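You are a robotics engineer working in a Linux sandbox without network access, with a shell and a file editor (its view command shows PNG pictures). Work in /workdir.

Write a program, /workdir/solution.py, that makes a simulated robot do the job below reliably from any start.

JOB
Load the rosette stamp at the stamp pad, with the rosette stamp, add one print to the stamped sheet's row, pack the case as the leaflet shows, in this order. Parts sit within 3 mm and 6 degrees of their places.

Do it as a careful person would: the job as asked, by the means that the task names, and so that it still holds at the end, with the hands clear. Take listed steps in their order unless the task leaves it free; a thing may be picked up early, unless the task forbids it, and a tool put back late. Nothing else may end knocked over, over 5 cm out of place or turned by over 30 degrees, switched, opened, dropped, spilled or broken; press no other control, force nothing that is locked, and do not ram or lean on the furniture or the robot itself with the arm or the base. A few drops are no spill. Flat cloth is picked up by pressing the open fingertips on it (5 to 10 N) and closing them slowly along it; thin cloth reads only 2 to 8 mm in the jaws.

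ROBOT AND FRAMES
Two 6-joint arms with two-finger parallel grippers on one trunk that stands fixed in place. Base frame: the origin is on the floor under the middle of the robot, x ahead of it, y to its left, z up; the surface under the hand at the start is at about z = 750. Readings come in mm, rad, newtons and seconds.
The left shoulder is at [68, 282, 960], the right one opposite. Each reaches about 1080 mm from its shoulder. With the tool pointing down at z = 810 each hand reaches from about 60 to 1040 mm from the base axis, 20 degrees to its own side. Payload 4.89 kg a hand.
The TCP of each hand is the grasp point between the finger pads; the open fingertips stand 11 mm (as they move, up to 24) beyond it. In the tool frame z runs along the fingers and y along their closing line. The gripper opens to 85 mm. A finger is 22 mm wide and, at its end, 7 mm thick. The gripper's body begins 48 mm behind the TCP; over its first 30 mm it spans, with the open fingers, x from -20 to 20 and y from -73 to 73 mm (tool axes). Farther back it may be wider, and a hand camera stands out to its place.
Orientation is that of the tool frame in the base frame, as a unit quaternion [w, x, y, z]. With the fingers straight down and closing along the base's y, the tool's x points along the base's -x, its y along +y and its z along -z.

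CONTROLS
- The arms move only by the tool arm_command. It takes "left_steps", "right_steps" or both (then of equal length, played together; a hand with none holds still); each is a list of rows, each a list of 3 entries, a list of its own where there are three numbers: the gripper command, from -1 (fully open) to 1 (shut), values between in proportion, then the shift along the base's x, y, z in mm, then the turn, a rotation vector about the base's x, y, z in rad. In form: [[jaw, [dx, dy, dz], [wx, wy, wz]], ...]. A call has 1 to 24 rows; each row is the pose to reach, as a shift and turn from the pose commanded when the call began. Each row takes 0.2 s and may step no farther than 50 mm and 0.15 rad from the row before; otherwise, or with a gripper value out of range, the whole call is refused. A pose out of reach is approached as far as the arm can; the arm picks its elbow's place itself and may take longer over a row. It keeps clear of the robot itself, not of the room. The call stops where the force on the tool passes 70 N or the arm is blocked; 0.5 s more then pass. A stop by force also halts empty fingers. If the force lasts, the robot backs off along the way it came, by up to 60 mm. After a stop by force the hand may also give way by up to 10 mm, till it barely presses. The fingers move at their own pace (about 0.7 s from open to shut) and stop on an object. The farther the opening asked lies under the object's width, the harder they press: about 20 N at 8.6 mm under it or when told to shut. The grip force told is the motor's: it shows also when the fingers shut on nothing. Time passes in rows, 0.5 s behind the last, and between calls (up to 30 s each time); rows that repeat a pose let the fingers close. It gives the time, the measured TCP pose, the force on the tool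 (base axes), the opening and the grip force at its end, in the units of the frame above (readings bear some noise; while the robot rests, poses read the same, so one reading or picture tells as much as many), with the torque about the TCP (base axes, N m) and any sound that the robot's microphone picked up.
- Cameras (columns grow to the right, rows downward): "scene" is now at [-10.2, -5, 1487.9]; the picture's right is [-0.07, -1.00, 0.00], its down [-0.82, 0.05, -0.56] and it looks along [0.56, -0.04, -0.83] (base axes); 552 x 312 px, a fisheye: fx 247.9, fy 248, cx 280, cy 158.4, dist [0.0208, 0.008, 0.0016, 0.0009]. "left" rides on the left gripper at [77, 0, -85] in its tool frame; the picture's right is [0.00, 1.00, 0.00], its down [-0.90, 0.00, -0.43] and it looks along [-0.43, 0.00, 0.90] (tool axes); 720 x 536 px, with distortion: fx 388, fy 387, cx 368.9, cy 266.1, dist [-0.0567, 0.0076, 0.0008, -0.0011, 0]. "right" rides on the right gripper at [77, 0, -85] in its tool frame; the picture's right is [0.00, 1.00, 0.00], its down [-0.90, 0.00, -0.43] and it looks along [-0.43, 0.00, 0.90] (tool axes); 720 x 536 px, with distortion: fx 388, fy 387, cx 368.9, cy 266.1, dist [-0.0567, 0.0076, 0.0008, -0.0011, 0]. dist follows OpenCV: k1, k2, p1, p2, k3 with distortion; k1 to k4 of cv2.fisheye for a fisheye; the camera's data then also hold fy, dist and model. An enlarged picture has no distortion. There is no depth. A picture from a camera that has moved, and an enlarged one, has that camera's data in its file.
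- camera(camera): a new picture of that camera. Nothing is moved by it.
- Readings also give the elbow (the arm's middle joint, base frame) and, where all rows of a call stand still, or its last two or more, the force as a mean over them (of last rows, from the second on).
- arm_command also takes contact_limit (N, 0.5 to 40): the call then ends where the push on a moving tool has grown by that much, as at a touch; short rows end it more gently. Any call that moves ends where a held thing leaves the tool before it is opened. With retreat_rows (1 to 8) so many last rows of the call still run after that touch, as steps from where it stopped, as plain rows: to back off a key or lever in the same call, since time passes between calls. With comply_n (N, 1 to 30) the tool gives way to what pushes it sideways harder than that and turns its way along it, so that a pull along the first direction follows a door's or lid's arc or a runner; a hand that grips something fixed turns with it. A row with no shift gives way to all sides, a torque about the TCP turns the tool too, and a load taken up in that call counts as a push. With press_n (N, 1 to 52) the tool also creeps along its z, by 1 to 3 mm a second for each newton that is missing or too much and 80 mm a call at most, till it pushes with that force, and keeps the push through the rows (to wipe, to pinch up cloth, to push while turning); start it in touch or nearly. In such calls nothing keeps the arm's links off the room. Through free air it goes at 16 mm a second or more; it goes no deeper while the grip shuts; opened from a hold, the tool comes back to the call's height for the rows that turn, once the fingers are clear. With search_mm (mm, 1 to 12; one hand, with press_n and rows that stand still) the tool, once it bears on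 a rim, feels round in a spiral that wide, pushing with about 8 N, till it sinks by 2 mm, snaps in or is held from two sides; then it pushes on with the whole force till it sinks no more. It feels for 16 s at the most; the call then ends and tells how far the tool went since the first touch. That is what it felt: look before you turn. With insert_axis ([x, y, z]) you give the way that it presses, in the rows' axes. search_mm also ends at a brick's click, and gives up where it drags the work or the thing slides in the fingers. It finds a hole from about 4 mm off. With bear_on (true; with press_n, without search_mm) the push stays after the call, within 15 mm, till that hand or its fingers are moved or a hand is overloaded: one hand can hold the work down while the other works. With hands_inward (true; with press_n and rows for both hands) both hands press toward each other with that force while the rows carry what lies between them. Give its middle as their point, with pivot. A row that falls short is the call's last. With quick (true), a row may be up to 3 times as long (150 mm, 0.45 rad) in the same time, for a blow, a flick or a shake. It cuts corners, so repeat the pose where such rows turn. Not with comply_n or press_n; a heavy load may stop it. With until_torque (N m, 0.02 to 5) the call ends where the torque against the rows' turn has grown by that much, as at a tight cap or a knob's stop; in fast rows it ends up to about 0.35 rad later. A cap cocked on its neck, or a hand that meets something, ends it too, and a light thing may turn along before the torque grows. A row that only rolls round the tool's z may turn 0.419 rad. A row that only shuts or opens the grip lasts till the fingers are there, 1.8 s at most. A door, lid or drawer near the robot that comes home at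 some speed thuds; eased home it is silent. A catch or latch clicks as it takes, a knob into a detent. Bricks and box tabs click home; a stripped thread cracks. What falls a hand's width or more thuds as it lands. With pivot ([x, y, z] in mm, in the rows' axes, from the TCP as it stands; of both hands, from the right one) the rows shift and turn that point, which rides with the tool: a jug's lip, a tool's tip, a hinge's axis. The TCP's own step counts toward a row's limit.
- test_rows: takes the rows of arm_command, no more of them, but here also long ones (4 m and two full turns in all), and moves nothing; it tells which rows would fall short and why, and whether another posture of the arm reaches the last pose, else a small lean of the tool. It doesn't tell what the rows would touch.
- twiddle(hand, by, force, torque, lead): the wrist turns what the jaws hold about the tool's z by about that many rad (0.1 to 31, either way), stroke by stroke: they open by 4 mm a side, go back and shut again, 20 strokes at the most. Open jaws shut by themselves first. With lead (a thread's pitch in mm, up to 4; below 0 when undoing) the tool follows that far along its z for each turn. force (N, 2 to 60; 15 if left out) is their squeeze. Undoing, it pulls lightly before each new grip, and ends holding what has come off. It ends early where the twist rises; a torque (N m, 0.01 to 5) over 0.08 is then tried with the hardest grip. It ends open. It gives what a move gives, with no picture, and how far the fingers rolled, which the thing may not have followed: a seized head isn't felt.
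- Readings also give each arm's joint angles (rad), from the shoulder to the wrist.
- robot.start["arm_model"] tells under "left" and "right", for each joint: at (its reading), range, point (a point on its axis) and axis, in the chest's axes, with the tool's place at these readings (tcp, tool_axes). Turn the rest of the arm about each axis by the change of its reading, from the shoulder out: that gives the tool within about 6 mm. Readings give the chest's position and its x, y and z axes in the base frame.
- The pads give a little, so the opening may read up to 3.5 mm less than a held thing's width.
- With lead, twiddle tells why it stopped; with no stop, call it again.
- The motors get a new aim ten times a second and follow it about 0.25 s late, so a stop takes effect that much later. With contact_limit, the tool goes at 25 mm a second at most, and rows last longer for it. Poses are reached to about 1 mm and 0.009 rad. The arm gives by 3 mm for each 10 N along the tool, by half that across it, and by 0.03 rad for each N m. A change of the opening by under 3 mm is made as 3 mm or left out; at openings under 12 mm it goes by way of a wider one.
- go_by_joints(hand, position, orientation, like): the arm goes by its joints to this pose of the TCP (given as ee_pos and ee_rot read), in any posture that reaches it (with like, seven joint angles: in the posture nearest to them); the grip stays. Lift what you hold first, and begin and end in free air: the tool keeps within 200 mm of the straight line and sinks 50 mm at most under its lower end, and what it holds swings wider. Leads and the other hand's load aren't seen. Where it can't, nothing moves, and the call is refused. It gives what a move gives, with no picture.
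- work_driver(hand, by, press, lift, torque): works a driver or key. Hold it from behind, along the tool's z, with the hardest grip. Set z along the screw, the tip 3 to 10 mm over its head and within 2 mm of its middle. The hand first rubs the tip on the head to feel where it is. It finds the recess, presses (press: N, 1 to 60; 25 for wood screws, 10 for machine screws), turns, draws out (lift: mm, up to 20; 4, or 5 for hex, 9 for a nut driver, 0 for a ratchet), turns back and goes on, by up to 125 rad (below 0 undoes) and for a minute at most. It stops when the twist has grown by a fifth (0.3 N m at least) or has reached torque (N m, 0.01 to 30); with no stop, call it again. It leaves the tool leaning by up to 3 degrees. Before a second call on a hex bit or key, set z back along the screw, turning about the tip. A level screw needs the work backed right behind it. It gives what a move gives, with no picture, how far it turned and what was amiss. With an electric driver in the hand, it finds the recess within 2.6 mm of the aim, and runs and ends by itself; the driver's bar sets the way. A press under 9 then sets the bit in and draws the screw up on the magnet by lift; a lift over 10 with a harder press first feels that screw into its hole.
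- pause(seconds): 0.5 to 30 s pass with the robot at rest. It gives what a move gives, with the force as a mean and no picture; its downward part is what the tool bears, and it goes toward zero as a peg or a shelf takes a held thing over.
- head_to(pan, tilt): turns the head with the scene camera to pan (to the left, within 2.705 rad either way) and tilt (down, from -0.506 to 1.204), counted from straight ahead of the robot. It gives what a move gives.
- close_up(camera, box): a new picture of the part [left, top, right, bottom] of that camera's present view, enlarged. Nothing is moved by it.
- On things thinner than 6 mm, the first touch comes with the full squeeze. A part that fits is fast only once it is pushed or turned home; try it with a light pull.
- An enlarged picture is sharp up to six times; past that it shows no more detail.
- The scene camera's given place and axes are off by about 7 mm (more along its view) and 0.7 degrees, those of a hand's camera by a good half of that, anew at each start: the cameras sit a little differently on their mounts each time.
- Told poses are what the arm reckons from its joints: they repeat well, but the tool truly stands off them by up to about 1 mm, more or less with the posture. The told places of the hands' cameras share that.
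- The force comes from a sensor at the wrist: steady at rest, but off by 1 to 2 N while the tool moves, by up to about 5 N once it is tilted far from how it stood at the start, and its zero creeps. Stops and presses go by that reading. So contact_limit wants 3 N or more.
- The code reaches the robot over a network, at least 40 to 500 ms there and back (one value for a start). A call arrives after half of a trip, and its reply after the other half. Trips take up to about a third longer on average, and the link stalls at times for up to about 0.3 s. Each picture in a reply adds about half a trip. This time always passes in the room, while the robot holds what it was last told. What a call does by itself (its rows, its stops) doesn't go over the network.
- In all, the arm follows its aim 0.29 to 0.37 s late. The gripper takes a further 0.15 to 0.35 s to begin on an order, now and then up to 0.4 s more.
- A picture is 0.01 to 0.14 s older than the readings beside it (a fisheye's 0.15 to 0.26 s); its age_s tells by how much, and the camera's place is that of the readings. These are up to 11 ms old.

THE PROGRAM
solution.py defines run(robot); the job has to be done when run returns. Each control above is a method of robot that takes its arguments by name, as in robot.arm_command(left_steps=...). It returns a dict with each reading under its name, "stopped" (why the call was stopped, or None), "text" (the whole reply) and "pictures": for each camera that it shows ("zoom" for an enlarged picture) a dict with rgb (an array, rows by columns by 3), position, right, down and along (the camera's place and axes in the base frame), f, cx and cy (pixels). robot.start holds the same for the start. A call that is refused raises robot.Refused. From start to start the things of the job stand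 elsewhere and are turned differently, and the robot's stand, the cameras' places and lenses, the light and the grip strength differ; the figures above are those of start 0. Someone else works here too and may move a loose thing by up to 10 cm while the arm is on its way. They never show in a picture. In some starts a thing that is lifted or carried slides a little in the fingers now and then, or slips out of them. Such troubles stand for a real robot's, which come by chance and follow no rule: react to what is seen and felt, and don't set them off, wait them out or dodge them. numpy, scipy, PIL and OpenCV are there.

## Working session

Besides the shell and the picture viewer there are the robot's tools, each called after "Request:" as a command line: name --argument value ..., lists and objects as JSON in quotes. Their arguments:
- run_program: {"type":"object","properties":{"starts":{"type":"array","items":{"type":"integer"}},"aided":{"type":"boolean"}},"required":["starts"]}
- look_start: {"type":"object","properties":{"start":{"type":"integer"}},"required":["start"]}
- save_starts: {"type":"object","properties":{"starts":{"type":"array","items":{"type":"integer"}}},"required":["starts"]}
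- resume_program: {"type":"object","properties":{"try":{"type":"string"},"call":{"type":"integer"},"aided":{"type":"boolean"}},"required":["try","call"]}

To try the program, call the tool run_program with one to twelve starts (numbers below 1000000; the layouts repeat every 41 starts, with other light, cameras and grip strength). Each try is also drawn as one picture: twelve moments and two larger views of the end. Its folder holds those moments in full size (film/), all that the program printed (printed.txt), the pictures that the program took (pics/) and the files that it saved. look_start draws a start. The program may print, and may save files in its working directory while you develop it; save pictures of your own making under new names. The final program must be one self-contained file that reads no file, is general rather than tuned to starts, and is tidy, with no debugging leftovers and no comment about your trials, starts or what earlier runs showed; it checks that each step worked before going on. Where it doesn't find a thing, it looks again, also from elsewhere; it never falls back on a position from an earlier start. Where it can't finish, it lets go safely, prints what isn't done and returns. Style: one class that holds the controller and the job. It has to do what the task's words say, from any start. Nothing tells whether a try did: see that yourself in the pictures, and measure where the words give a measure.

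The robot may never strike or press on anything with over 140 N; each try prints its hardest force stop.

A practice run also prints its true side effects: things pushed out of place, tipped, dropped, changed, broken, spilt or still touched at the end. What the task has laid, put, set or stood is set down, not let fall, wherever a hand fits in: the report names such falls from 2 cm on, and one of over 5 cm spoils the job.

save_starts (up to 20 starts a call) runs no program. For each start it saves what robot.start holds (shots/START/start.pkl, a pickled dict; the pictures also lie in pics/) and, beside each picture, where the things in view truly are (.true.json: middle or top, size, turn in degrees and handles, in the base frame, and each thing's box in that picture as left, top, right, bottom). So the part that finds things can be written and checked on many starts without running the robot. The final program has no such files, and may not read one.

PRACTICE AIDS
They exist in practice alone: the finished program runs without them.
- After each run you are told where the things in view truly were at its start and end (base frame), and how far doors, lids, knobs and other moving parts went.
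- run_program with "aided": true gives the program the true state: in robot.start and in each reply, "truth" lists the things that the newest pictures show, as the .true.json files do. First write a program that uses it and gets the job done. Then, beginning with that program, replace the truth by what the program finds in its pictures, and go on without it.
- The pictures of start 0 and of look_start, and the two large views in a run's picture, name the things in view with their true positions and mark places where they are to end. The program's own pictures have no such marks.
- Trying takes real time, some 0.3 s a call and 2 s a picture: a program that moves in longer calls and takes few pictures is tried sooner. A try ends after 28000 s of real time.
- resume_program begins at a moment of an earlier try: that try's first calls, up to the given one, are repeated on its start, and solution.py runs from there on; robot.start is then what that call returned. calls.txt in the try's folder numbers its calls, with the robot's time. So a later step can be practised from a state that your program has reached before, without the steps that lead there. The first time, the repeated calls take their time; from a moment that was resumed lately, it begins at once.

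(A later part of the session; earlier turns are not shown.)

```bash
cd /workdir; cat src/c_pictures.py src/d_controller.py
```

```text
# ---------------------------------------------------------------- pictures

def corrected(view, optics):
    """A view whose camera is shifted, turned and given another focal length by seven numbers."""
    return Record(**{**vars(view), "camera": view.told @ offset(optics[:6]), "focal": view.told_focal * (1 + optics[6])})


def project(view, points):
    """The pixels at which points of the base frame show."""
    local = transform(inverse(view.camera), points)
    x, y = (local[..., k] / np.maximum(local[..., 2], 5.0) for k in (0, 1))
    k1, k2, p1, p2, k3 = view.distortion
    r2 = x * x + y * y
    radial = 1 + r2 * (k1 + r2 * (k2 + r2 * k3))
    bent = np.stack([x * radial + 2 * p1 * x * y + p2 * (r2 + 2 * x * x),
                     y * radial + 2 * p2 * x * y + p1 * (r2 + 2 * y * y)], axis=-1)
    return bent * view.focal + view.centre


def sample(image, pixels):
    pixels = np.clip(pixels, -100, 10000).astype(np.float32)
    return cv2.remap(image, pixels[..., 0], pixels[..., 1], cv2.INTER_LINEAR)


def tones(rgb):
    """Log brightness and two log colour ratios, of which shadows change little but the first."""
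    red, green, blue = np.moveaxis(np.log(np.asarray(rgb, np.float32) + 3), -1, 0)
    return np.stack([(red + green + blue) / 3, red - green, blue - green], axis=-1)


def rectify(view, plane, half, grain):
    """The picture laid on a square of a plane's x and y, and where it shows that plane."""
    steps = np.arange(-round(half / grain), round(half / grain) + 1) * grain
    x, y = np.meshgrid(steps, steps)
    pixels = project(view, transform(plane, np.dstack([x, y, 0 * x])))
    shrink = grain * view.focal[0] / np.linalg.norm(view.camera[:3, 3] - plane[:3, 3])
    image = cv2.GaussianBlur(view.rgb, (0, 0), max(0.3, 0.4 * shrink))
    return sample(image, pixels), sample(view.clear, pixels) > 0.99


def peaks(score, count, spacing):
    """The highest separate peaks of a square map, as (score, cells from its middle, index)."""
    score, middle, found = score.copy(), (len(score) - 1) / 2, []
    for _ in range(count):
        row, column = np.unravel_index(np.argmax(score), score.shape)
        found.append((score[row, column], np.array([column - middle, row - middle]), (row, column)))
        cv2.circle(score, (int(column), int(row)), int(spacing), -1.0, -1)
    return found


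def match(image, pattern, mask, angles):
    """For each place of a square pattern in the image, its best correlation when turned by the angles, and that angle."""
    middle = (len(pattern) - 1) // 2
    best, best_angle = -1.0, 0.0
    for angle in angles:
        turn = cv2.getRotationMatrix2D((middle, middle), -np.degrees(angle), 1.0)
        template, counted = (cv2.warpAffine(layer, turn, mask.shape, borderMode=cv2.BORDER_REPLICATE)
                             for layer in (pattern, mask))
        score = cv2.matchTemplate(image, template, cv2.TM_CCOEFF_NORMED, mask=(counted > 0.5).astype(np.uint8))
        score[~(np.abs(score) <= 1)] = 0
        best, best_angle = np.maximum(best, score), np.where(score > best, angle, best_angle)
    return best, best_angle


def painted(layers, half, grain, ground):
    """A square picture of layers of (outlines, colour) on a plain ground."""
    middle = round(half / grain)
    side = 2 * middle + 1
    fine = np.full((4 * side, 4 * side, np.size(ground)), ground, np.float32)
    for outlines, colour in layers:
        for outline in outlines:
            corners = np.round(((outline / grain + middle) * 4 + 1.5) * 16).astype(np.int32)
            cv2.fillPoly(fine, [corners], np.ravel(colour).astype(float).tolist(), cv2.LINE_8, 4)
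    return cv2.resize(fine, (side, side), interpolation=cv2.INTER_AREA)


def label_places(view, plane, radius):
    """Poses on a plane, within a radius of its origin, at which a label's ring shows, the nearest first."""
    grain = 0.2
    brightness = tones(rectify(view, plane, radius + 5.4, grain)[0])[..., 0]
    lines = cv2.morphologyEx(brightness, cv2.MORPH_BLACKHAT, cv2.getStructuringElement(cv2.MORPH_ELLIPSE, (7, 7)))
    ring = painted([([circle(LABEL)], 1), ([circle(0.872 * LABEL)], 0)], 5.4, grain, 0)
    mask = painted([([circle(5.4)], 1), ([circle(3.3)], 0)], 5.4, grain, 0)
    score = match(cv2.GaussianBlur(lines, (0, 0), 1.2), cv2.GaussianBlur(ring, (0, 0), 1.2), mask, [0.0])[0]
    places = [cells * grain for value, cells, _ in peaks(score, 3, 8 / grain) if value > 0.4]
    return [plane @ pose(*place) for place in sorted(places, key=np.linalg.norm)]


def read_emblem(view, label, name):
    """How well a stamp's emblem matches the picture at a label, and the label's pose turned the least to suit it."""
    def details(image):
        return cv2.GaussianBlur(image, (0, 0), 1.2) - cv2.GaussianBlur(image, (0, 0), 4.0)

    grain, half = LABEL / 40, 180 // FOLDS[name]
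    darkness = -tones(rectify(view, label, 1.3 * LABEL, grain)[0])[..., 0]
    pattern, disc = (painted(layers, 1.2, 1 / 40, 0) for layers in (emblem(name), [([circle(1)], 1)]))
    score, angle = match(details(darkness), details(pattern), disc, np.radians(np.arange(-half, half)))
    best, cells, index = peaks(score, 1, 1)[0]
    return best, label @ pose(*(cells * grain), 0, angle[index])


def likeness(image, colour):
    """For each pixel, how near its hue is to a colour's, from 0 to 1."""
    return np.exp(-np.sum((tones(image) - tones(colour))[..., 1:] ** 2, axis=-1) / 0.06)


def sketch_places(view, model, middle, radius):
    """Poses near the middle at which the picture resembles a thing's sketch, the best first."""
    grain, balance = 3.0, np.float32([1, 2, 2])
    image, shown = rectify(view, pose(*middle[:2], DESK + 0.6 * model.height), radius + model.radius + 3 * grain, grain)
    if not shown.any():
        return []
    image = tones(image) * balance
    image[~shown] = np.median(image[shown], axis=0)
    layers = [([outline], colour) for outline, colour in model.sketch]
    pattern = tones(painted(layers, model.radius + 3 * grain, grain, DESK_COLOUR)) * balance
    mask = cv2.dilate(painted([([model.sketch[0][0]], 1)], model.radius + 3 * grain, grain, 0), np.ones((7, 7)))
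    score, angle = match(image, pattern, mask, turns(72))
    return [pose(*(middle[:2] + cells * grain), DESK, angle[index])
            for value, cells, index in peaks(score, 2, 12) if value > 0.2]


def colour_places(view, colour, middle, radius, height=14):
    """Poses near the middle at which the picture has a stamp-sized patch of a colour, the best first."""
    grain = 1.5
    image, shown = rectify(view, pose(*middle[:2], DESK + height), radius, grain)
    inner, outer = (painted([([circle(size)], 1)], 30, grain, 0) for size in (12, 28))
    outer -= painted([([circle(20)], 1)], 30, grain, 0)
    score = cv2.filter2D(likeness(image, colour) * shown, -1, inner / inner.sum() - 1.5 * outer / outer.sum())
    return [pose(*(middle[:2] + cells * grain), DESK) for value, cells, _ in peaks(score, 6, 14) if value > 0.15]


def model_edges(view, model, where, screens):
    """The points of a thing's outline and marks that should show, their directions and colour steps."""
    eye = transform(inverse(where), view.camera[:3, 3])
    groups = []
    for parts, step in model.bodies:
        for part in parts:
            pixels = project(view, transform(where, part.corners)).astype(np.float32)
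            points, directions = along(part.corners[cv2.convexHull(pixels, False, True, False)[:, 0]], model.spacing)
            outward = np.cross(points - eye, directions)
            beside = points + 0.4 * outward / np.linalg.norm(outward, axis=1, keepdims=True)
            shown = ~np.any([pierces(other, eye, beside, 0.0, end=9.0) for other in parts], axis=0)
            groups.append((points[shown], directions[shown], np.tile(step, (shown.sum(), 1))))
    for printed in model.marks:
        points, directions = along(printed.loop, 0.7 * model.spacing)
        shown = np.ones(len(points), bool)
        if printed.window is not None:
            at_deck = points + (eye - points) * (DECK - points[:, 2:]) / (eye[2] - points[:, 2:])
            window = printed.window.astype(np.float32)
            shown = np.array([cv2.pointPolygonTest(window, tuple(point[:2]), False) > 0 for point in at_deck])
        groups.append((points[shown], directions[shown], np.tile(printed.step, (shown.sum(), 1))))
    points, directions, steps = (np.vstack(column) for column in zip(*groups))
    shown = sample(view.clear, project(view, transform(where, points))[None])[0] > 0.99
    for screen, place in screens:
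        local = inverse(place) @ where
        for part in screen.parts:
            shown &= ~pierces(part, transform(local, eye), transform(local, points), 0.3)
    return points[shown], directions[shown], steps[shown]


def seen_edges(view, model, where, screens, reach):
    """For each model edge point, the likeliest edge of the picture within reach of it."""
    points, directions, steps = model_edges(view, model, where, screens)
    if len(points) < 12:
        return None
    pixels = project(view, transform(where, points))
    tangents = project(view, transform(where, points + 0.1 * directions)) - pixels
    tangents /= np.linalg.norm(tangents, axis=1, keepdims=True)
    inward = np.c_[tangents[:, 1], -tangents[:, 0]]
    scale = view.focal[0] / np.linalg.norm(view.camera[:3, 3] - where[:3, 3])
    span = max(reach * scale, 2.0)
    places = np.linspace(-1.5, 1.5, 49) * span
    blur = max(0.7, span / 8)
    image = cv2.GaussianBlur(view.rgb, (0, 0), 0.7 * blur)
    across = pixels[:, None] + places[:, None] * inward[:, None]
    profile = sum(sample(image, across + k * 2 * blur * tangents[:, None]) for k in (-1, 0, 1)) / 3
    cell = places[1] - places[0]
    slope = gaussian_filter1d(profile, 0.7 * blur / cell, axis=1, order=1) * blur / cell
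    strength = np.where(steps.any(axis=1)[:, None], np.einsum("nsk,nk->ns", slope, steps),
                        np.linalg.norm(slope, axis=2))
    before, here, after = strength[:, :-2], strength[:, 1:-1], strength[:, 2:]
    merit = np.where((here >= before) & (here > after), here, 0) * np.exp(-(places[1:-1] / span) ** 2)
    best = np.arange(len(points)), merit.argmax(axis=1)
    shift = 0.5 * (before - after)[best] / np.minimum((before - 2 * here + after)[best], -1e-6)
    found = pixels + (places[1:-1][best[1]] + cell * np.clip(shift, -1, 1))[:, None] * inward
    contrast = merit[best] / (profile.mean(axis=(1, 2)) + 15)
    return Record(view=view, points=points, found=found, inward=inward, scale=scale,
                  weight=np.clip(contrast / 0.03 - 0.3, 0, 1))


def misfit(edges, view, where):
    """How far, in mm, the edges seen lie from those of the thing at a pose."""
    return np.sum((project(view, transform(where, edges.points)) - edges.found) * edges.inward, axis=1) / edges.scale


def solve(errors, weight, start, spread, tolerance):
    """Robust least squares over parameters that are expected within their spread of zero."""
    values = np.array(start, float)
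    free = np.flatnonzero(spread)
    for _ in range(5):
        error = errors(values)
        slopes = np.array([errors(values + 0.01 * spread * (np.arange(len(values)) == k)) - error
                           for k in free]).T / 0.01
        trust = weight / (1 + (error / tolerance) ** 2) ** 2 / (3 * tolerance) ** 2
        normal = slopes.T @ (slopes * trust[:, None]) + np.eye(len(free))
        values[free] -= spread[free] * np.linalg.solve(normal, slopes.T @ (trust * error) + values[free] / spread[free])
    return values


def fit_shape(view, model, guess, spread, scopes, screens=(), frame=None):
    """Fit a shape to the edges within ever smaller scopes of it. It may shift and turn in the frame (else its
    own) by about the spread. Gives its pose and the share of its edges that the picture bears out."""
    frame = guess if frame is None else frame
    inner = inverse(frame) @ guess
    values, edges = np.zeros(6), None
    for scope in scopes:
        edges = seen_edges(view, model, frame @ offset(values) @ inner, screens, scope)
        if edges is None:
            return guess, 0.0
        values = solve(lambda v: misfit(edges, view, frame @ offset(v) @ inner), edges.weight,
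                       values, spread, max(scope / 2, 0.7 / edges.scale))
    where = frame @ offset(values) @ inner
    close = np.abs(misfit(edges, view, where)) < max(0.4, 1.0 / edges.scale)
    return where, np.mean(close * edges.weight)


# ---------------------------------------------------------------- the controller and the job

# How far a fit expects a thing to be shifted along and turned about x, y and z.
STANDING = np.array([5, 5, 0.7, 0.002, 0.002, 0.1])
ASKEW = np.array([5, 5, 5, 0.1, 0.1, 0.1])
IN_JAWS = np.array([2, 1, 2, 0.01, 0.05, 0.02])
SHIFTED = np.array([5, 5, 10, 0, 0, 0])
TIPPED = np.array([0, 0, 0, 0.1, 0.1, 0])
GOOD_FIT = 0.7
TRIES = 5


class Setback(Exception):
    """A step has not worked, and may be tried again."""


class StampJob:
    """Controls both arms and their cameras, and does the job."""

    def __init__(self, robot):
        self.robot = robot
        self.state = dict(robot.start)
        self.jaws = dict.fromkeys(SIDE, JAWS)
        self.held = dict.fromkeys(SIDE)
        self.optics = {hand: np.zeros(7) for hand in SIDE}
        self.lens = {hand: self.as_view(hand, robot.start["pictures"][hand]) for hand in SIDE}
        self.resting = dict.fromkeys(SIDE, False)
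        self.at = {}
        self.packed = set()
        self.print_place = None
        self.pressed = False
        self.steps_done = 0

    # ------------------------------------------------------------ moving

    def tool(self, hand):
        w, x, y, z = self.state[f"{hand}_ee_rot"]
        matrix = pose(*self.state[f"{hand}_ee_pos"])
        matrix[:3, :3] = Rotation.from_quat([x, y, z, w]).as_matrix()
        return matrix

    def opening(self, hand):
        return self.state[f"{hand}_opening"]

    def lift_force(self, hand):
        return self.state[f"{hand}_ft_force"][2]

    def play(self, hand, poses, **options):
        """Send poses as rows; false if the robot stopped on the way."""
        origin = self.tool(hand)
        jaw = 1 - 2 * self.jaws[hand] / JAWS
        for first in range(0, len(poses), 24):
            part = poses[first:first + 24]
            rows = [[jaw, (step[:3, 3] - origin[:3, 3]).tolist(),
                     Rotation.from_matrix(step[:3, :3] @ origin[:3, :3].T).as_rotvec().tolist()] for step in part]
            self.state.update(self.robot.arm_command(**{f"{hand}_steps": rows}, **options))
            self.check_holds()
            if self.state["stopped"]:
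                return False
            origin = part[-1]
        return True

    def check_holds(self):
        """Notice when a held thing has left the fingers."""
        for hand, load in self.held.items():
            if load and self.opening(hand) < load.model.width - 4:
                self.held[hand] = None
                self.at[load.name] = levelled(self.tool(hand) @ load.pose, DESK)
                raise Setback(f"the {load.name} slipped out of the fingers")

    def line(self, hand, start, end, stride):
        """Poses on a straight line, turning the way round that the wrist allows."""
        def numbers(tool):
            yaw, pitch, roll = Rotation.from_matrix((tool @ DOWNWARD)[:3, :3]).as_euler("ZYX")
            bearing = posture(hand, tool)[0]
            return np.r_[tool[:3, 3], bearing + wrap(yaw - bearing), pitch, roll]

        first = numbers(start)
        change = numbers(end) - first
        count = int(max(np.linalg.norm(change[:3]) / stride, np.linalg.norm(change[3:]) / 0.11)) + 1
        return [pose(*(first + change * (k + 1) / count)) @ DOWNWARD for k in range(count)]

    def path(self, hand, waypoints, stride):
        poses = [self.tool(hand)]
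        for waypoint in waypoints:
            poses += self.line(hand, poses[-1], waypoint, stride)
        return poses[1:]

    def move(self, hand, *waypoints, stride=40.0):
        """Move through free air."""
        if not self.play(hand, self.path(hand, waypoints, stride)):
            raise Setback(f"the {hand} arm was stopped: {self.state['stopped']}")

    def feel(self, hand, *waypoints, stride, limit):
        """Move until the tool touches something; true if it did."""
        return not self.play(hand, self.path(hand, waypoints, stride), contact_limit=limit)

    def set_jaws(self, hand, opening):
        self.jaws[hand] = opening
        self.play(hand, [self.tool(hand)])

    def travel(self, hand, target, height=TRAVEL_HEIGHT):
        """Go to a pose at no less than a height on the way, with the other hand out of the way."""
        self.rest("left" if hand == "right" else "right")
        self.resting[hand] = False
        self.cross(hand, target, height)

    def cross(self, hand, target, height):
        up, over = (raised(end, max(0.0, height - end[2, 3])) for end in (self.tool(hand), target))
        self.move(hand, up, up, over, over, target, stride=30.0 if self.held[hand] else 45.0)

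    def rest(self, hand):
        if not self.resting[hand]:
            self.jaws[hand] = JAWS
            self.cross(hand, hand_pose(*RESTS[hand]), TRAVEL_HEIGHT)
            self.resting[hand] = True

    # ------------------------------------------------------------ looking

    def as_view(self, hand, picture):
        """A picture with its camera, and a mask of the part that the gripper leaves clear."""
        tool = self.tool(hand)
        told = pose(*transform(tool, CAMERA_PLACE))
        axes = np.array([picture[axis] for axis in ("right", "down", "along")]).T
        told[:3, :3] = Rotation.from_matrix(axes).as_matrix()
        view = corrected(Record(rgb=picture["rgb"].astype(np.float32), tool=tool, told=told,
                                told_focal=np.array([picture["f"], picture.get("fy", picture["f"])]),
                                centre=np.array([picture["cx"], picture["cy"]]),
                                distortion=picture.get("dist", np.zeros(5))), self.optics[hand])
        view.clear = np.zeros(view.rgb.shape[:2], np.float32)
        view.clear[4:-4, 4:-4] = 1
        for part in gripper(self.opening(hand)):
            hull = cv2.convexHull(np.clip(project(view, transform(tool, part.corners)), -9000, 9000).astype(np.int32))
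            cv2.fillConvexPoly(view.clear, hull, 0)
            cv2.polylines(view.clear, [hull], True, 0, int(view.focal[0] / 55))
        return view

    def look(self, hand):
        self.state.update(self.robot.camera(camera=hand))
        return self.as_view(hand, self.state["pictures"][hand])

    def look_close(self, hand, point, radius):
        """An enlarged picture of what lies within a radius of a point."""
        lens = corrected(self.lens[hand], self.optics[hand])
        lens.camera = self.tool(hand) @ inverse(lens.tool) @ lens.camera
        size = np.array(lens.rgb.shape[1::-1])
        reach = radius * lens.focal[1] / np.linalg.norm(point - lens.camera[:3, 3])
        half = size / size[1] * np.clip(reach, 44, size[1] / 2)
        middle = np.clip(project(lens, point), half, size - half)
        self.state.update(self.robot.close_up(camera=hand, box=[int(k) for k in np.r_[middle - half, middle + half]]))
        return self.as_view(hand, self.state["pictures"]["zoom"])

    def look_at(self, hand, name, where):
        """A picture of a thing, enlarged unless the thing is big."""
        model = SHAPES[name]
        if model.radius > 100:
            return self.look(hand)
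        return self.look_close(hand, transform(where, [0, 0, model.height / 2]), max(model.radius + 8, 34))

    def face(self, hand, point, distance, turn=0.0, lean=-0.1):
        """Bring the camera over a point, tipped toward the shoulder as far as the arm's reach demands."""
        bearing = posture(hand, hand_pose(*point))[0]
        tool = hand_pose(0, 0, 0, bearing + turn, lean)
        tool[:3, 3] = -tool[:3, :3] @ (distance * SIGHT + CAMERA_PLACE)
        for tip in np.arange(0, 1.0, 0.05):
            target = pose(*point, bearing, -tip) @ pose(yaw=-bearing) @ tool
            if posture(hand, target)[1] < EASY_STRETCH:
                break
        self.travel(hand, target)

    def others(self, name):
        """All things but one, standing or held, as (shape, pose)."""
        things = [(SHAPES[other], where) for other, where in self.at.items() if other != name]
        return things + [(load.model, self.tool(hand) @ load.pose)
                         for hand, load in self.held.items() if load and load.name != name]

    def fit(self, view, name, guess, spread, reach, frame=None):
        """Fit a thing's shape to a picture in which other things hide parts of it. The case counts as
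        a little lower, so that what barely stands out of it is not taken as hidden."""
        screens = [(model, raised(where, -2.0 * (model is SHAPES["case"]))) for model, where in self.others(name)
                   if model is not SHAPES[name] or apart(where, guess) > 20]
        return fit_shape(view, SHAPES[name], guess, spread, np.geomspace(reach, 0.6, 5), screens, frame)

    def calibrate(self, hand):
        """Work out how a hand's camera sits on its mount, from views of the case from several sides."""
        self.glimpse(hand, "case")
        case, views = levelled(self.at["case"], DESK), []
        for turn, lean in ((-1.1, 0.0), (0.0, 0.45), (1.1, 0.0)):
            self.face(hand, case[:3, 3], 240, turn, lean)
            views.append(self.look(hand))

        def errors(values):
            return np.concatenate([misfit(seen, corrected(seen.view, values[:7]), case @ offset(values[7:]))
                                   for seen in edges])

        values, spread = np.zeros(13), np.array([4, 4, 4, 0.008, 0.008, 0.008, 0.01, 10, 10, 0.3, 0, 0, 0.05])
        for scope in np.geomspace(10, 1.2, 7):
            edges = [seen_edges(corrected(view, values[:7]), SHAPES["case"], case @ offset(values[7:]),
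                                self.others("case"), scope) for view in views]
            if None in edges:
                raise Setback("the case is out of sight")
            weight = np.concatenate([seen.weight for seen in edges])
            values = solve(errors, weight, values, spread, scope / 2)
        if np.mean(weight * (np.abs(errors(values)) < 0.6)) < 0.85:
            raise Setback("the views of the case do not agree")
        self.optics[hand], self.at["case"] = values[:7], case @ offset(values[7:])
```

```bash
cd /workdir; cat src/e_finding.py src/f_handling.py
```

```text
    # ------------------------------------------------------------ finding things

    def note(self, name, where):
        """Record a thing's pose; what is packed goes along with the case."""
        for other in self.packed if name == "case" else ():
            self.at[other] = where @ inverse(self.at["case"]) @ self.at[other]
        self.at[name] = where

    def footings(self, name, where):
        """The heights at which a thing may stand at a place, the likeliest first."""
        if name in PLACES and clearance(level(where[None, :2, 3], DESK + 2), [(SHAPES["case"], self.at["case"])]) < 0:
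            return np.array([DESK + PLACES[name][2, 3], DESK + DECK])
        return np.array([DESK + 2, DESK] if name == "lid" else [DESK])

    def measure(self, view, name, guess, reach):
        """A thing's pose near a guess, level on its footing unless the picture says otherwise, and its fit."""
        footings = self.footings(name, guess)
        if len(footings) > 1:
            guess = self.fit(view, name, levelled(guess, footings[0]), STANDING * [1, 1, 8, 1, 1, 1], reach)[0]
        footing = footings[np.argmin(np.abs(footings - guess[2, 3]))]
        where, quality = self.fit(view, name, levelled(guess, footing), STANDING, reach)
        if quality < 0.85 and name not in ("case", "sheet"):
            askew, gain = self.fit(view, name, where, ASKEW, reach)
            if gain > quality + 0.1:
                return askew, gain
        return where, quality

    def measure_stamp(self, view, name, guess, radius, likeness_needed=0.85):
        """A stamp's pose, if it shows within a radius of a guess: its label tells its place, its outline its tilt."""
        def outline_fit(label):
            return self.fit(view, name, label @ inverse(TOP), TIPPED, 2.0, label)

        for label in label_places(view, guess @ TOP, radius):
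            where, quality = None, 0.5
            for axis in [(0, 0), *polar([0.2] * 6)]:
                start = label @ offset([0, 0, 0, *axis, 0])
                tipped, share = outline_fit(fit_shape(view, PLAIN_RING, start, SHIFTED, (1.0, 0.7, 0.5))[0])
                if share > quality + 0.05:
                    where, quality = tipped, share
                if quality > 0.93:
                    break
            if where is not None:
                score, label = read_emblem(view, fit_shape(view, PLAIN_RING, where @ TOP, SHIFTED, (0.7, 0.5))[0], name)
                if score > likeness_needed:
                    exact = fit_shape(view, LABELS[name], label, SHIFTED + TIPPED, (0.4, 0.3, 0.2))[0]
                    return outline_fit(pose(*(exact - label)[:3, 3]) @ label)[0]
        return None

    def standing_stamp(self, view, name, guess, radius):
        """Measure a stamp that is not held and record its pose; false if it does not show near the guess."""
        where = self.measure_stamp(view, name, guess, radius)
        if where is not None:
            top = where @ TOP
            self.note(name, where if tilt(where) > 0.1 else levelled(top, top[2, 3] - STAMP_HEIGHT))
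        return where is not None

    def still_there(self, view, name):
        """Measure a thing anew near its known pose; false if it is no longer there."""
        known = self.at[name]
        if name in WELLS:
            return self.standing_stamp(view, name, known, 4)
        if tilt(known) < 0.03:
            known = levelled(known, min(self.footings(name, known), key=lambda z: abs(z - known[2, 3])))
        where, quality = self.fit(view, name, known, STANDING, 2.5)
        if quality > GOOD_FIT and apart(where, known) < 4:
            self.note(name, where)
            return True
        return False

    def confirm(self, hand, name):
        """Look at a thing from where the hand is; false if it is no longer where it was."""
        return self.still_there(self.look_at(hand, name, self.at[name]), name)

    def search(self, hand, name):
        """Yield guesses at a thing's pose with their pictures, from where it should be and then all round that."""
        home = np.array(self.at[name][:2, 3] if name in self.at else ZONES[name])
        for number, shift in enumerate(((0, 0), (-40, 0), (0, 200), (0, -200), (-200, 0))):
            point = np.r_[home + shift, DESK]
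            self.face(hand, point, 340, 0.7 * (number % 2))
            view = self.look(hand)
            for guess in self.guesses(view, name, point):
                yield view, guess

    def glimpse(self, hand, name):
        """Get a big thing's rough pose, for which the camera need not be calibrated."""
        for view, guess in self.search(hand, name):
            where, quality = self.fit(view, name, guess, 3 * STANDING, 8)
            if quality > 0.6:
                return self.note(name, where)
        raise Setback(f"the {name} is nowhere to be seen")

    def find(self, hand, name):
        """Look for a thing, from elsewhere too, until its pose is known; gives the picture that shows it."""
        examine = self.examine_stamp if name in COLOURS else self.examine
        for _, guess in chain([(None, self.at[name])] if name in self.at else [], self.search(hand, name)):
            view = examine(hand, name, guess)
            if view:
                return view
        raise Setback(f"the {name} is nowhere to be seen")

    def examine(self, hand, name, guess):
        """Measure a box-like thing from close by; gives the picture if it is near the guess."""
        radius = SHAPES[name].radius
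        middle = np.r_[guess[:2, 3], DESK + 10]
        across = wrap(heading(guess) + np.pi / 2 - posture(hand, hand_pose(*middle))[0], np.pi)
        self.face(hand, middle, 150 + 0.8 * radius, np.clip(across, -0.8, 0.8))
        view = self.look_at(hand, name, guess)
        starts = [guess, guess @ pose(yaw=np.pi)] if name in ("pad", "lid") else [guess]
        where, quality = max((self.measure(view, name, start, 7) for start in starts), key=lambda found: found[1])
        if quality > GOOD_FIT:
            self.note(name, where)
            return view
        return None

    def guesses(self, view, name, point):
        """The likeliest poses of a thing in a wide picture of what lies round a point."""
        if name in COLOURS:
            places = [where for where in colour_places(view, COLOURS[name], point, 260)
                      if "sheet" not in self.at or transform(inverse(self.at["sheet"]), where[:3, 3])[1] < 200]
            return sorted(places, key=lambda where: clearance(raised(where, 6)[None, :3, 3], self.others(name)) < 6)[:3]
        if name == "hood":
            knobs = colour_places(view, WOOD, point, 260, height=50)[:3]
            return [where for knob in knobs for where in sketch_places(view, SHAPES[name], knob[:3, 3], 3)[:1]]
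        return sketch_places(view, SHAPES[name], point, 200)

    def examine_stamp(self, hand, name, guess):
        """Measure and read the stamp near a guess from close by; gives the picture if it is the one asked for."""
        guess = levelled(guess, DESK + 4)
        self.face(hand, guess[:3, 3], 185)
        view = self.look_at(hand, name, guess)
        twins = sorted((other for other in WELLS if COLOURS[other] == COLOURS[name]), key=lambda other: other != name)
        found = next((twin for twin in twins if self.standing_stamp(view, twin, guess, 20)), None)
        return view if found == name else None

    def note_stamps(self, hand, names):
        """Note roughly where some stamps stand, so that the fingers keep clear of them."""
        point = np.r_[ZONES[names[0]], DESK]
        self.face(hand, point, 340)
        view = self.look(hand)
        for name in names:
            for where in self.guesses(view, name, point)[:1]:
                self.at[name] = where

    def free_spot(self, hand, radius):
        """The middle of a bare patch of desk in front of the sheet, where both hands reach."""
        wanted = transform(self.at["sheet"], [-30, -235, 0])
        self.face(hand, wanted, 340)
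        grain = 4.0
        image, shown = rectify(self.look(hand), pose(*wanted), 240, grain)
        contrast = tones(image) - np.median(tones(image)[shown], axis=0)
        bare = shown & (contrast[..., 0] < 0.55) & (np.linalg.norm(contrast[..., 1:], axis=-1) < 0.3)
        bare = cv2.copyMakeBorder(cv2.medianBlur(bare.astype(np.uint8), 3)[1:-1, 1:-1], *[1] * 4, cv2.BORDER_CONSTANT)
        room = cv2.distanceTransform(bare, cv2.DIST_L2, 5) * grain
        spots = np.argwhere(room > radius)[:, ::-1] * grain - 240 + wanted[:2]
        for x, y in sorted(spots, key=lambda spot: np.linalg.norm(spot - wanted[:2])):
            if clearance(level(circle(radius - 20, x, y), DESK + 5), self.others(None)) >= 20:
                return pose(x, y, DESK)
        raise Setback("there is no free spot on the desk")

    def prints(self, hand, place):
        """The middles of the prints that show near a place on the sheet, in the sheet's frame."""
        centre, grain = self.at["sheet"] @ place, 0.5
        image, shown = rectify(self.look_close(hand, centre[:3, 3], 58), centre, 75, grain)
        outline = transform(inverse(place), level(rectangle(207, 294), 0))[:, :2]
        paper = shown & (painted([([outline], 1)], 75, grain, 0) > 0.99)
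        if not paper.any():
            return []
        ink = tones(image)[..., 2]
        ink = np.where(paper, ink - np.median(ink[paper]), 0)
        pattern = painted([([circle(PRINT)], 1), ([circle(0.65 * PRINT)], 0.3)], PRINT + 3, grain, 0)
        score = match(ink, pattern, np.ones_like(pattern), [0.0])[0]
        score[cv2.matchTemplate(ink, (pattern - pattern.mean()) / pattern.var() / pattern.size, cv2.TM_CCORR) < 0.02] = 0
        return [transform(place, [*(cells * grain), 0])[:2] for value, cells, _ in peaks(score, 8, 30) if value > 0.5]

    # ------------------------------------------------------------ handling things

    def obstacles(self, name, later=False):
        """What the hand and a thing have to keep clear of, now or once the earlier parts are packed."""
        things = [(SHAPES[other], where) for other, where in self.at.items() if other not in (name, "sheet")]
        if later and name in WELLS:
            things += [(SHAPES["lid"], self.at["case"] @ PLACES["lid"])]
        return things + [(TABLE, np.eye(4)), (LEAFLET, self.at["sheet"])]

    def strain(self, hand, tool, opening, obstacles):
        """How awkward a tool pose is; infinite if the arm cannot take it or the hand hits something."""
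        _, stretch, roll = posture(hand, tool)
        stretch = max(stretch, posture(hand, raised(tool, 50))[1])
        if stretch > FULL_STRETCH or abs(roll) > WRIST_ROLL:
            return np.inf
        room = clearance(transform(tool, hand_points(opening)), obstacles)
        if room < 0.5:
            return np.inf
        return max(0.0, stretch - EASY_STRETCH) / 12 + max(0.0, 5 - room) / 3 + 0.15 * roll ** 2

    def best_place(self, hand, name, grip, base, places, later=False):
        """Of the places on a base, the least awkward one for a grip, with its strain."""
        opening, obstacles = SHAPES[name].width + 9, self.obstacles(name, later)
        frame = self.at[base] if base else np.eye(4)
        return min(((self.strain(hand, frame @ place @ grip, opening, obstacles), place) for place in places),
                   key=lambda option: option[0])

    def choose_grip(self, hands, name, stations):
        """The least awkward hand and grip for taking a thing and bringing it to each station, a (base, places) pair."""
        best, choice = np.inf, None
        for grip, hand in product(sorted(SHAPES[name].grips, key=lambda grip: grip[2, 2]), hands):
            cost = 4 * (np.pi - tilt(grip)) + self.resting[hand]
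            for base, places in [(name, [np.eye(4)])] + stations:
                if cost < best:
                    cost += self.best_place(hand, name, grip, base, places, later=base == "case")[0]
            if cost < best:
                best, choice = cost, (hand, grip)
        return choice

    def pick(self, hand, name, grip):
        model = SHAPES[name]
        self.jaws[hand] = model.width + 9
        self.travel(hand, raised(self.at[name] @ grip, 50))
        if not self.confirm(hand, name):
            raise Setback(f"the {name} has been moved")
        target = self.at[name] @ grip
        if self.feel(hand, raised(target, 25), target, stride=5, limit=7):
            self.move(hand, raised(self.tool(hand), 50))
            raise Setback(f"the fingers met something on their way to the {name}")
        self.set_jaws(hand, 0.0)
        if abs(self.opening(hand) - model.width) > 3.5:
            self.set_jaws(hand, model.width + 9)
            self.move(hand, raised(self.tool(hand), 50))
            raise Setback(f"the fingers did not close on the {name}")
        origin = self.at.pop(name)
        self.held[hand] = Record(name=name, model=model, origin=origin, pose=inverse(self.tool(hand)) @ origin)
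        self.packed.discard(name)
        lifted = self.tool(hand)
        self.move(hand, raised(lifted, 8), raised(lifted, 16), raised(lifted, 34), stride=6)

    def carry(self, hand, where):
        """Bring the held thing over a pose, as low as is safe on the way."""
        load = self.held[hand]
        target = where @ inverse(load.pose)
        points = np.vstack([hand_points(round(load.model.width)), transform(load.pose, load.model.skin)])
        obstacles = self.obstacles(load.name)
        for height in (42, 52, 68, 90):
            ends = [raised(end, DESK + height - (end @ load.pose)[2, 3]) for end in (self.tool(hand), target)]
            if all(clearance(transform(step, points), obstacles) > 7 for step in self.line(hand, *ends, 12.0)):
                break
        self.travel(hand, raised(target, DESK + 42 - where[2, 3]), ends[1][2, 3])

    def inspect_hold(self, hand):
        """Measure how the held thing sits in the fingers."""
        load, tool = self.held[hand], self.tool(hand)
        guess = tool @ load.pose
        view = self.look_at(hand, load.name, guess)
        if load.name in WELLS:
            where = self.measure_stamp(view, load.name, guess, 12, likeness_needed=0.7)
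        else:
            fits = [self.fit(view, load.name, guess, IN_JAWS, reach, tool @ pose(z=15)) for reach in (1.5, 6)]
            where, quality = max(fits, key=lambda found: found[1])
            where = where if quality > 0.55 else None
        if where is None:
            self.put_back(hand)
            raise Setback(f"the {load.name} cannot be made out in the fingers")
        load.pose = inverse(tool) @ where

    def hover(self, hand, base, places):
        """Hold the thing over a place on a base; gives the tool pose at which it would stand there."""
        load = self.held[hand]
        for _ in range(TRIES):
            strain, place = self.best_place(hand, load.name, inverse(load.pose), base, places)
            if strain == np.inf:
                self.put_back(hand)
                raise Setback(f"the {load.name} cannot be brought to its place in this grip")
            self.carry(hand, self.at[base] @ place if base else place)
            if base is None or self.confirm(hand, base):
                self.inspect_hold(hand)
                return (self.at[base] @ place if base else place) @ inverse(load.pose)
            self.find(hand, base)
        raise Setback(f"the {base} does not stay where it was seen")

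    def put(self, hand, base, places):
        """Set the held thing down at one of the places on a base. A stamp is let go just short of touching,
        so that it leaves no mark; anything else once it is felt to stand there."""
        load = self.held[hand]
        entry, end = (7, 1.0) if load.name in WELLS else (13, -2.5)
        for _ in range(3):
            seat = self.hover(hand, base, places)
            self.move(hand, raised(seat, entry + 12), raised(seat, entry + 1), stride=6)
            self.feel(hand, raised(seat, entry), raised(seat, end), stride=1.05, limit=4)
            if self.tool(hand)[2, 3] - seat[2, 3] < 2.7:
                return self.let_go(hand)
            self.move(hand, raised(self.tool(hand), 15), stride=5)
        self.put_back(hand)
        raise Setback(f"the {load.name} does not go into its place")

    def put_back(self, hand):
        """Set the held thing down gently where it was taken from."""
        load = self.held[hand]
        self.carry(hand, load.origin)
        self.feel(hand, raised(load.origin, -8) @ inverse(load.pose), stride=2, limit=4)
        self.let_go(hand)

    def let_go(self, hand):
        load, self.held[hand] = self.held[hand], None
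        self.at[load.name] = self.tool(hand) @ load.pose
        self.set_jaws(hand, load.model.width + 9)
        tool = self.tool(hand)
        self.move(hand, raised(tool, 10), raised(tool, 25), raised(tool, 60), stride=12)

    def press(self, hand, seat, force=10.0):
        """Press straight down for a moment, from over the tool pose at which the touch is expected."""
        self.move(hand, raised(seat, 14), raised(seat, 3), stride=6)
        unloaded, reached = self.lift_force(hand), 0.0
        self.feel(hand, raised(seat, -1.5), stride=1.0, limit=force)
        for _ in range(6):
            reached = self.lift_force(hand) - unloaded
            if reached > force - 1 or abs(self.tool(hand)[2, 3] - seat[2, 3]) > 2.8:
                break
            self.move(hand, raised(self.tool(hand), -min(GIVE * (force - reached), 2.5)), stride=1.0)
        self.play(hand, [self.tool(hand)] * 3)
        miss = abs(self.tool(hand)[2, 3] - seat[2, 3])
        self.move(hand, raised(self.tool(hand), 12), raised(self.tool(hand), 36), stride=4)
        if reached < 0.7 * force or miss > 2.8:
            raise Setback("the stamp could not be pressed down")
```

```bash
cd /workdir; cat src/g_job.py; cat tools/all.py tools/dev.py tools/off.py tools/vw.py tools/ed.py
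```

```text
    # ------------------------------------------------------------ the job

    def nearer_hand(self, name):
        """The free hand that is better placed for looking at a thing."""
        place = self.at[name][:2, 3] if name in self.at else ZONES[name]
        return min((hand for hand in SIDE if not self.held[hand]),
                   key=lambda hand: np.linalg.norm(place - SHOULDER[:2] * [1, SIDE[hand]]) + 100 * self.resting[hand])

    def holder(self, name):
        return next((hand for hand, load in self.held.items() if load and load.name == name), None)

    def take(self, name, stations, relay=True):
        """Have a thing in a grip that suits the stations, by way of a free spot if need be; gives the hand."""
        if not self.holder(name):
            self.find(self.nearer_hand(name), name)
            choice = self.choose_grip([hand for hand in SIDE if not self.held[hand]], name, stations)
            if choice:
                self.pick(choice[0], name, choice[1])
            elif relay:
                self.set_aside(name)
                return self.take(name, stations, relay=False)
            else:
                raise Setback(f"there is no way to take the {name}")
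        return self.holder(name)

    def set_aside(self, name):
        """Move a thing to a free spot of the desk, turned about as it will lie in the case."""
        spot = self.free_spot(self.holder(name) or self.nearer_hand(name), SHAPES[name].radius + 25)
        places = [spot @ pose(yaw=heading(self.at["case"]) + turn) for turn in (0, -0.6, 0.6, -1.2, 1.2)]
        hand = self.take(name, [(None, places)], relay=False)
        if name == "lid" and "pad" not in self.at:
            self.note("pad", self.held[hand].origin @ inverse(LID_ON_PAD))
        self.put(hand, None, places)

    def plan_print(self):
        """Find the sheet and its row of prints, and work out where the next one belongs."""
        self.find("left", "sheet")
        if abs(wrap(heading(self.at["sheet"]) + np.pi / 2)) > np.pi / 2:
            self.note("sheet", self.at["sheet"] @ pose(yaw=np.pi))
        for x, y in product((-50, 50), (120, -120, 0)):
            self.face("left", transform(self.at["sheet"], [x, y, 0]), 220)
            if not self.confirm("left", "sheet"):
                raise Setback("the sheet has been moved")
            row = np.array(self.prints("left", pose(x, y)))
            if len(row) > 1:
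                axis, place = np.argmax(np.ptp(row, axis=0)), row.mean(axis=0)
                pitch = np.ptp(row[:, axis]) / (len(row) - 1)
                place[axis] -= np.sign(place[axis]) * pitch * (len(row) + 1) / 2
                self.print_place = pose(*place)
                return
        raise Setback("the sheet shows no row of prints")

    def paper(self):
        """The places on the sheet for the stamp that is to print."""
        return "sheet", [self.print_place @ pose(yaw=turn) for turn in turns(12)]

    def load_stamp(self):
        hand = self.take("rosette", [self.paper(), self.station("rosette")])
        self.press(hand, self.hover(hand, "pad", [pose(0, -1, FELT, turn) for turn in turns(12)]))

    def press_print(self):
        """Stand the stamp on the sheet and press on its top. Unlike a held stamp it then lies quite flat,
        and does not push the paper aside."""
        hand = self.take("rosette", [self.paper(), self.station("rosette")])
        self.put(hand, *self.paper())
        if not (self.confirm(hand, "sheet") and self.confirm(hand, "rosette")):
            self.find(hand, "sheet")
            self.find(hand, "rosette")
        stamp = self.at["rosette"]
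        if apart(stamp, self.at["sheet"] @ self.print_place) > 1.8 or tilt(stamp) > 0:
            raise Setback("the stamp does not stand in the row")
        tops = [levelled(stamp, DESK) @ pose(yaw=turn) @ pinch(0, 11 * np.cos(lean), STAMP_HEIGHT, 0, lean)
                for lean in (0.25, 0.4, 0.55) for turn in turns(24)]
        top = min(tops, key=lambda tool: self.strain(hand, tool, 0, self.obstacles("rosette")) - 4 * tilt(tool))
        self.jaws[hand] = 0.0
        self.move(hand, raised(self.tool(hand), 10), raised(top, 45))
        self.pressed = True
        self.press(hand, top)

    def print_shows(self):
        """Lift the stamp off the sheet and look for the new print."""
        hand = self.take("rosette", [self.station("rosette")])
        self.face(hand, (self.at["sheet"] @ self.print_place)[:3, 3], 200)
        if not self.confirm(hand, "sheet"):
            self.find(hand, "sheet")
            raise Setback("the sheet has been moved")
        return any(np.linalg.norm(middle - self.print_place[:2, 3]) < 8 for middle in self.prints(hand, self.print_place))

    def make_print(self):
        """Load the rosette stamp and print with it; a press is repeated only if it has left no print."""
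        if not (self.pressed and self.persist(self.print_shows)):
            self.persist(self.load_stamp)
            self.press_print()
            if not self.persist(self.print_shows):
                raise Setback("the stamp has left no print")

    def wait_with_rosette(self):
        """Keep the inked stamp off the desk, and out of the way of the hand that packs the pad."""
        hand = self.holder("rosette")
        if hand == "left":
            load = self.held[hand]
            places = [self.at["sheet"] @ pose(-250, 0, 0, turn) for turn in turns(12)]
            self.carry(hand, self.best_place(hand, "rosette", inverse(load.pose), None, places)[1])
            self.resting[hand] = True
        elif hand:
            self.set_aside("rosette")

    def station(self, name):
        """The places in the case at which a part is right; the lid goes between the pad and the bay's walls."""
        place = PLACES[name]
        if name == "lid":
            place = inverse(self.at["case"]) @ self.at["pad"] @ LID_ON_PAD
            place = pose(BAY + 0.6 * (place[0, 3] - BAY), place[1, 3], PLACES["lid"][2, 3], heading(place))
        return "case", [place @ pose(yaw=turn) for turn in turns(FOLDS[name])]

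    def in_place(self, name):
        error = inverse(self.at["case"] @ self.station(name)[1][0]) @ self.at[name]
        return (np.linalg.norm(error[:2, 3]) < (1.3 if name == "pad" else 2.0) and abs(error[2, 3]) < 2.0
                and tilt(error) < 0.05 and abs(wrap(heading(error), 2 * np.pi / FOLDS[name])) < 0.06)

    def pack(self, name):
        hand = self.take(name, [self.station(name)])
        self.put(hand, *self.station(name))
        self.still_there(self.find(hand, name), "case")
        if not self.in_place(name):
            raise Setback(f"the {name} does not sit right")
        self.packed.add(name)

    def check_contents(self):
        """See that all parts are still in their places, and pack again any that is not."""
        self.find("right", "case")
        for name in [name for name in PLACES if name not in ("pad", "hood")]:
            if not (name in self.packed and self.confirm("right", name) and self.in_place(name)):
                self.packed.discard(name)
                self.find(self.nearer_hand(name), name)
                if self.in_place(name):
                    self.packed.add(name)
                else:
                    self.persist(self.pack, name)

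    def persist(self, step, *arguments):
        """Try a step again after a setback; each step carries on from how things then are."""
        for tries_left in reversed(range(TRIES)):
            try:
                return step(*arguments)
            except Setback as setback:
                if not tries_left:
                    raise
                print(f"Trying again: {setback}.")

    def steps(self):
        def packing(*names):
            return [(f"pack the {name}", self.pack, name) for name in names]

        return [("find the case", self.calibrate, "right"),
                ("find the hood", self.find, "right", "hood"),
                ("calibrate the left camera", self.calibrate, "left"),
                ("find the row of prints", self.plan_print),
                ("find the stamps by the pad", self.note_stamps, "left", ["rosette", "star"]),
                ("take the lid off the pad", self.set_aside, "lid"),
                ("bring the pad within reach of both hands", self.set_aside, "pad"),
                ("load the rosette stamp and add the print", self.make_print),
                ("make room for packing", self.wait_with_rosette),
                *packing("pad", "lid", "rosette", "star"),
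                ("find the stamps in the tray", self.note_stamps, "right", list(COLOURS)[2:]),
                *packing("heart", "sun", "moon", "flower", "arrow"),
                ("check the case's contents", self.check_contents),
                *packing("hood")]

    def withdraw(self):
        """Set down whatever is held and take both hands clear."""
        for hand in sorted(SIDE, key=self.resting.get):
            with suppress(Setback, self.robot.Refused):
                if self.held[hand]:
                    self.persist(self.put_back, hand)
                self.persist(self.rest, hand)

    def work(self):
        steps = self.steps()
        try:
            for _, *step in steps[self.steps_done:]:
                self.persist(*step)
                self.steps_done += 1
            print("The print is made and the case is packed.")
        except (Setback, self.robot.Refused) as trouble:
            print(f"Stopped: {trouble}.")
            print("Not done: " + "; ".join(title for title, *_ in steps[self.steps_done:]) + ".")
        self.withdraw()


def run(robot):
    StampJob(robot).work()
class Abort(Exception): pass
def run(robot):
    if RESUME:
        robot.start['pictures']={h:robot.camera(camera=h)['pictures'][h] for h in SIDE}
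    R,j=traced(robot); t0=time.time()
    if RESUME:
        restore(j,RESUME); vars(j).update(PATCH)
    n=[0]; f=j.search
    def search(h,name):
        for k,x in enumerate(f(h,name)):
            if k>=MAXGUESS: raise Abort('search')
            yield x
    j.search=search; init=Setback.__init__
    def count(s,*a):
        init(s,*a); n[0]+=1; note(f'#{len(R.log)-1} SETBACK',*a)
        if n[0]>MAXSET: raise Abort('setbacks')
    Setback.__init__=count
    try: j.work()
    except Exception: traceback.print_exc(limit=-3,file=__import__('sys').stdout)
    finally: R.save(); print('real',round(time.time()-t0),'cpu',round(time.process_time()),'pictures',sum(x[0] in('camera','close_up') for x in R.log),round(sum(x[2].get('real',0) for x in R.log if x[0] in('camera','close_up'))))
# dev.py [run call [patch]] : build the traced program, optionally resuming with the snapshot after that call
import sys,glob,pickle,os,py_compile
a=sys.argv[1:]; blob=None; patch='{}'
if a:
    log,X=pickle.load(open(f'/workdir/runs/{a[0]}/log.pkl','rb')); blob=X[int(a[1])+1]; patch=a[2] if len(a)>2 else '{}'
s=''.join(open(f).read() for f in sorted(glob.glob('/workdir/src/*.py'))+['/workdir/tools/rec.py'])
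s+=f"RESUME={blob!r}\nPATCH={patch}\nMAXGUESS={os.environ.get('G',3)}\nMAXSET={os.environ.get('S',3)}\n"+open('/workdir/tools/'+os.environ.get('TAIL','all.py')).read()
open('/workdir/solution.py','w').write(s); py_compile.compile('/workdir/solution.py',doraise=True)
# offline helpers: load the built program's namespace and the views of a log
import sys,pickle,glob,types,numpy as np,cv2,os
src=''.join(open(f).read() for f in sorted(glob.glob('/workdir/src/*.py')))
exec(src,globals())
np.set_printoptions(precision=2,suppress=True,linewidth=200)
def brief(T): return f"[{T[0,3]:.2f} {T[1,3]:.2f} {T[2,3]:.2f} | {np.degrees(heading(T)):.1f} t{np.degrees(tilt(T)):.1f}]"
FULL={'case':'stamp case','pad':'stamp pad','lid':'stamp pad lid','hood':'clear hood','sheet':'stamped sheet'}
def true(reply,n):
    for t in reply.get('truth') or []:
        if t['name']==FULL.get(n,n+' stamp'): return pose(t['centre'][0],t['centre'][1],t['foot_top_z'][0],np.radians(t['yaw']))
def dec(r):
    r=dict(r); r['pictures']={k:{**p,'rgb':cv2.imdecode(p['rgb'],1)} for k,p in r.get('pictures',{}).items()}; return r
def load(run):
    log,extra=pickle.load(open(f'/workdir/runs/{run}/log.pkl','rb'))
    j=StampJob(types.SimpleNamespace(start=dec(log[0][2])))
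    if isinstance(extra,dict) and "left" in extra: j.optics={h:np.r_[T[:3,3],Rotation.from_matrix(T[:3,:3]).as_rotvec(),0] for h,T in extra.items()}
    V={}
    for k,(n,a,r) in enumerate(log):
        j.state.update(r)
        if n in('camera','close_up') and a['camera'] in SIDE:
            def mk(r=r,a=a,st=dict(j.state),n=n,k=k):
                if k in extra: restore(j,extra[k])
                j.state=dict(st); v=j.as_view(a['camera'],dec(r)['pictures']['zoom' if n=='close_up' else a['camera']]); v.hand=a['camera']; v.reply=r; return v
            V[k]=mk
    return j,log,V,extra
def show(v,gain=None):
    g=gain or 255/np.percentile(v.rgb,99.5)
    return np.ascontiguousarray((255*np.clip(v.rgb*g/255,0,1)**0.8).astype(np.uint8))
def dots(im,px,c=(0,255,0),r=1):
    for p in px: cv2.circle(im,(int(p[0]*16),int(p[1]*16)),int(r*16),c,-1,cv2.LINE_AA,4)
def overlay(v,name,T,screens=(),im=None,c=(0,255,0)):
    im=show(v) if im is None else im
    p,_,_=model_edges(v,SHAPES[name],T,screens); dots(im,project(v,transform(T,p)),c); return im
def sheet(ims,cols,w,out):
    ims=[cv2.resize(i,(w,int(i.shape[0]*w/i.shape[1])),interpolation=cv2.INTER_AREA) for i in ims]
    h=max(i.shape[0] for i in ims); M=np.zeros((h*-(-len(ims)//cols),w*cols,3),np.uint8)
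    for k,i in enumerate(ims): M[(k//cols)*h:(k//cols)*h+i.shape[0],(k%cols)*w:(k%cols+1)*w]=i
    cv2.imwrite(out,M[...,::-1])
from scipy.spatial import cKDTree
from scipy.optimize import least_squares
def dimfit(views,make,p0,sig,T0,free=(1,1,1,0,0,1),scopes=(2,1.2,0.8,0.6),screens=(),perview=0.25):
    """joint fit of dims, one pose, and a small camera shift per view"""
    names=list(p0); n=len(names); fr=np.array(free,float)*[3,3,3,.03,.03,.03]
    x=np.zeros(n+6+3*len(views)); S=np.r_[[sig.get(k,1.0) for k in names],fr,np.full(3*len(views),perview)]
    def un(x):
        y=x*S; m=make(**{k:p0[k]+y[i] for i,k in enumerate(names)}); T=T0@offset(y[n:n+6])
        return m,[pose(*y[n+6+3*i:n+9+3*i])@T for i in range(len(views))],T
    for sc in scopes:
        m,Ts,_=un(x); E=[seen_edges(v,m,T,screens,sc) for v,T in zip(views,Ts)]
        def res(x):
            m,Ts,_=un(x); m.spacing*=0.7; out=[]
            for v,T,e in zip(views,Ts,E):
                p,d,_=model_edges(v,m,T,()); px=project(v,transform(T,p)); t=project(v,transform(T,p+0.1*d))-px; t/=np.linalg.norm(t,axis=1,keepdims=True); nn=np.c_[t[:,1],-t[:,0]]
                _,i=cKDTree(np.c_[px,nn*3*e.scale]).query(np.c_[e.found,e.inward*3*e.scale])
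                out.append(np.sum((px[i]-e.found)*nn[i],1)/e.scale*e.weight)
            return np.concatenate(out)
        for it in range(3):
            r=res(x); J=np.array([(res(x+0.05*(np.arange(len(x))==k))-r)/0.05 if S[k] else 0*r for k in range(len(x))]).T
            J=np.clip(J,-8*S,8*S) if False else J
            w=1/(1+(r/(sc/3))**2)**2/0.5**2
            x=x-np.linalg.solve(J.T@(J*w[:,None])+np.eye(len(x)),J.T@(w*r)+x)
    m,Ts,T=un(x); y=x*S
    print({k:round(p0[k]+y[i],2) for i,k in enumerate(names)},brief(T),'med',np.median(np.abs(res(x))).round(3)); print(y[n+6:].reshape(-1,3).T)
    return m,Ts
def ov(v,m,T):
    im=show(v); p,_,_=model_edges(v,m,T,()); dots(im,project(v,transform(T,p)),(255,0,0)); return im
def restore(j,blob):
    d=pickle.loads(blob); d['held']={h:l and Record(name=l[0],model=SHAPES[l[0]],pose=l[1],origin=l[2] if len(l)>2 else None) for h,l in d['held'].items()}; vars(j).update(d)
def fmt(x):
    if isinstance(x,np.ndarray) and x.shape==(4,4): return brief(x)
    if isinstance(x,(float,np.floating)): return f'{x:.2f}'
    if isinstance(x,(tuple,list)): return '('+' '.join(fmt(y) for y in x)+')'
    return str(x)
# vw.py run cols width call[:name[,name]] ...  -> /tmp/m.png (overlay of the believed poses after the picture)
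import sys; sys.path.insert(0,'/workdir/tools')
from off import *
j,log,V,X=load(sys.argv[1]); ims=[]
for a in sys.argv[4:]:
    k,*n=a.split(':'); k=int(k); v=V[k](); im=show(v)
    if k+1 in X: restore(j,X[k+1])
    for m in (n[0].split(',') if n else []):
        l=j.held[v.hand]; T=v.tool@l.pose if l and l.name==m else j.at.get(m)
        if T is not None: overlay(v,m,T,j.others(m),im)
    cv2.putText(im,str(k),(5,25),0,0.9,(255,255,0),2); ims.append(im)
sheet(ims,int(sys.argv[2]),int(sys.argv[3]),'/tmp/m.png')
import glob
def rep(old,new,count=1):
    hits=[f for f in sorted(glob.glob('/workdir/src/*.py')) if old in open(f).read()]
    assert len(hits)==1,(hits,old); s=open(hits[0]).read(); assert count==0 or s.count(old)==count,(s.count(old),old); open(hits[0],'w').write(s.replace(old,new))
def block(start,end,new):
    "replace from start up to (not including) end; end None = end of file"
    hits=[f for f in sorted(glob.glob('/workdir/src/*.py')) if start in open(f).read()]
    assert len(hits)==1,(hits,start); s=open(hits[0]).read(); a=s.index(start); b=len(s) if end is None else s.index(end,a+1); open(hits[0],'w').write(s[:a]+new+s[b:])
```

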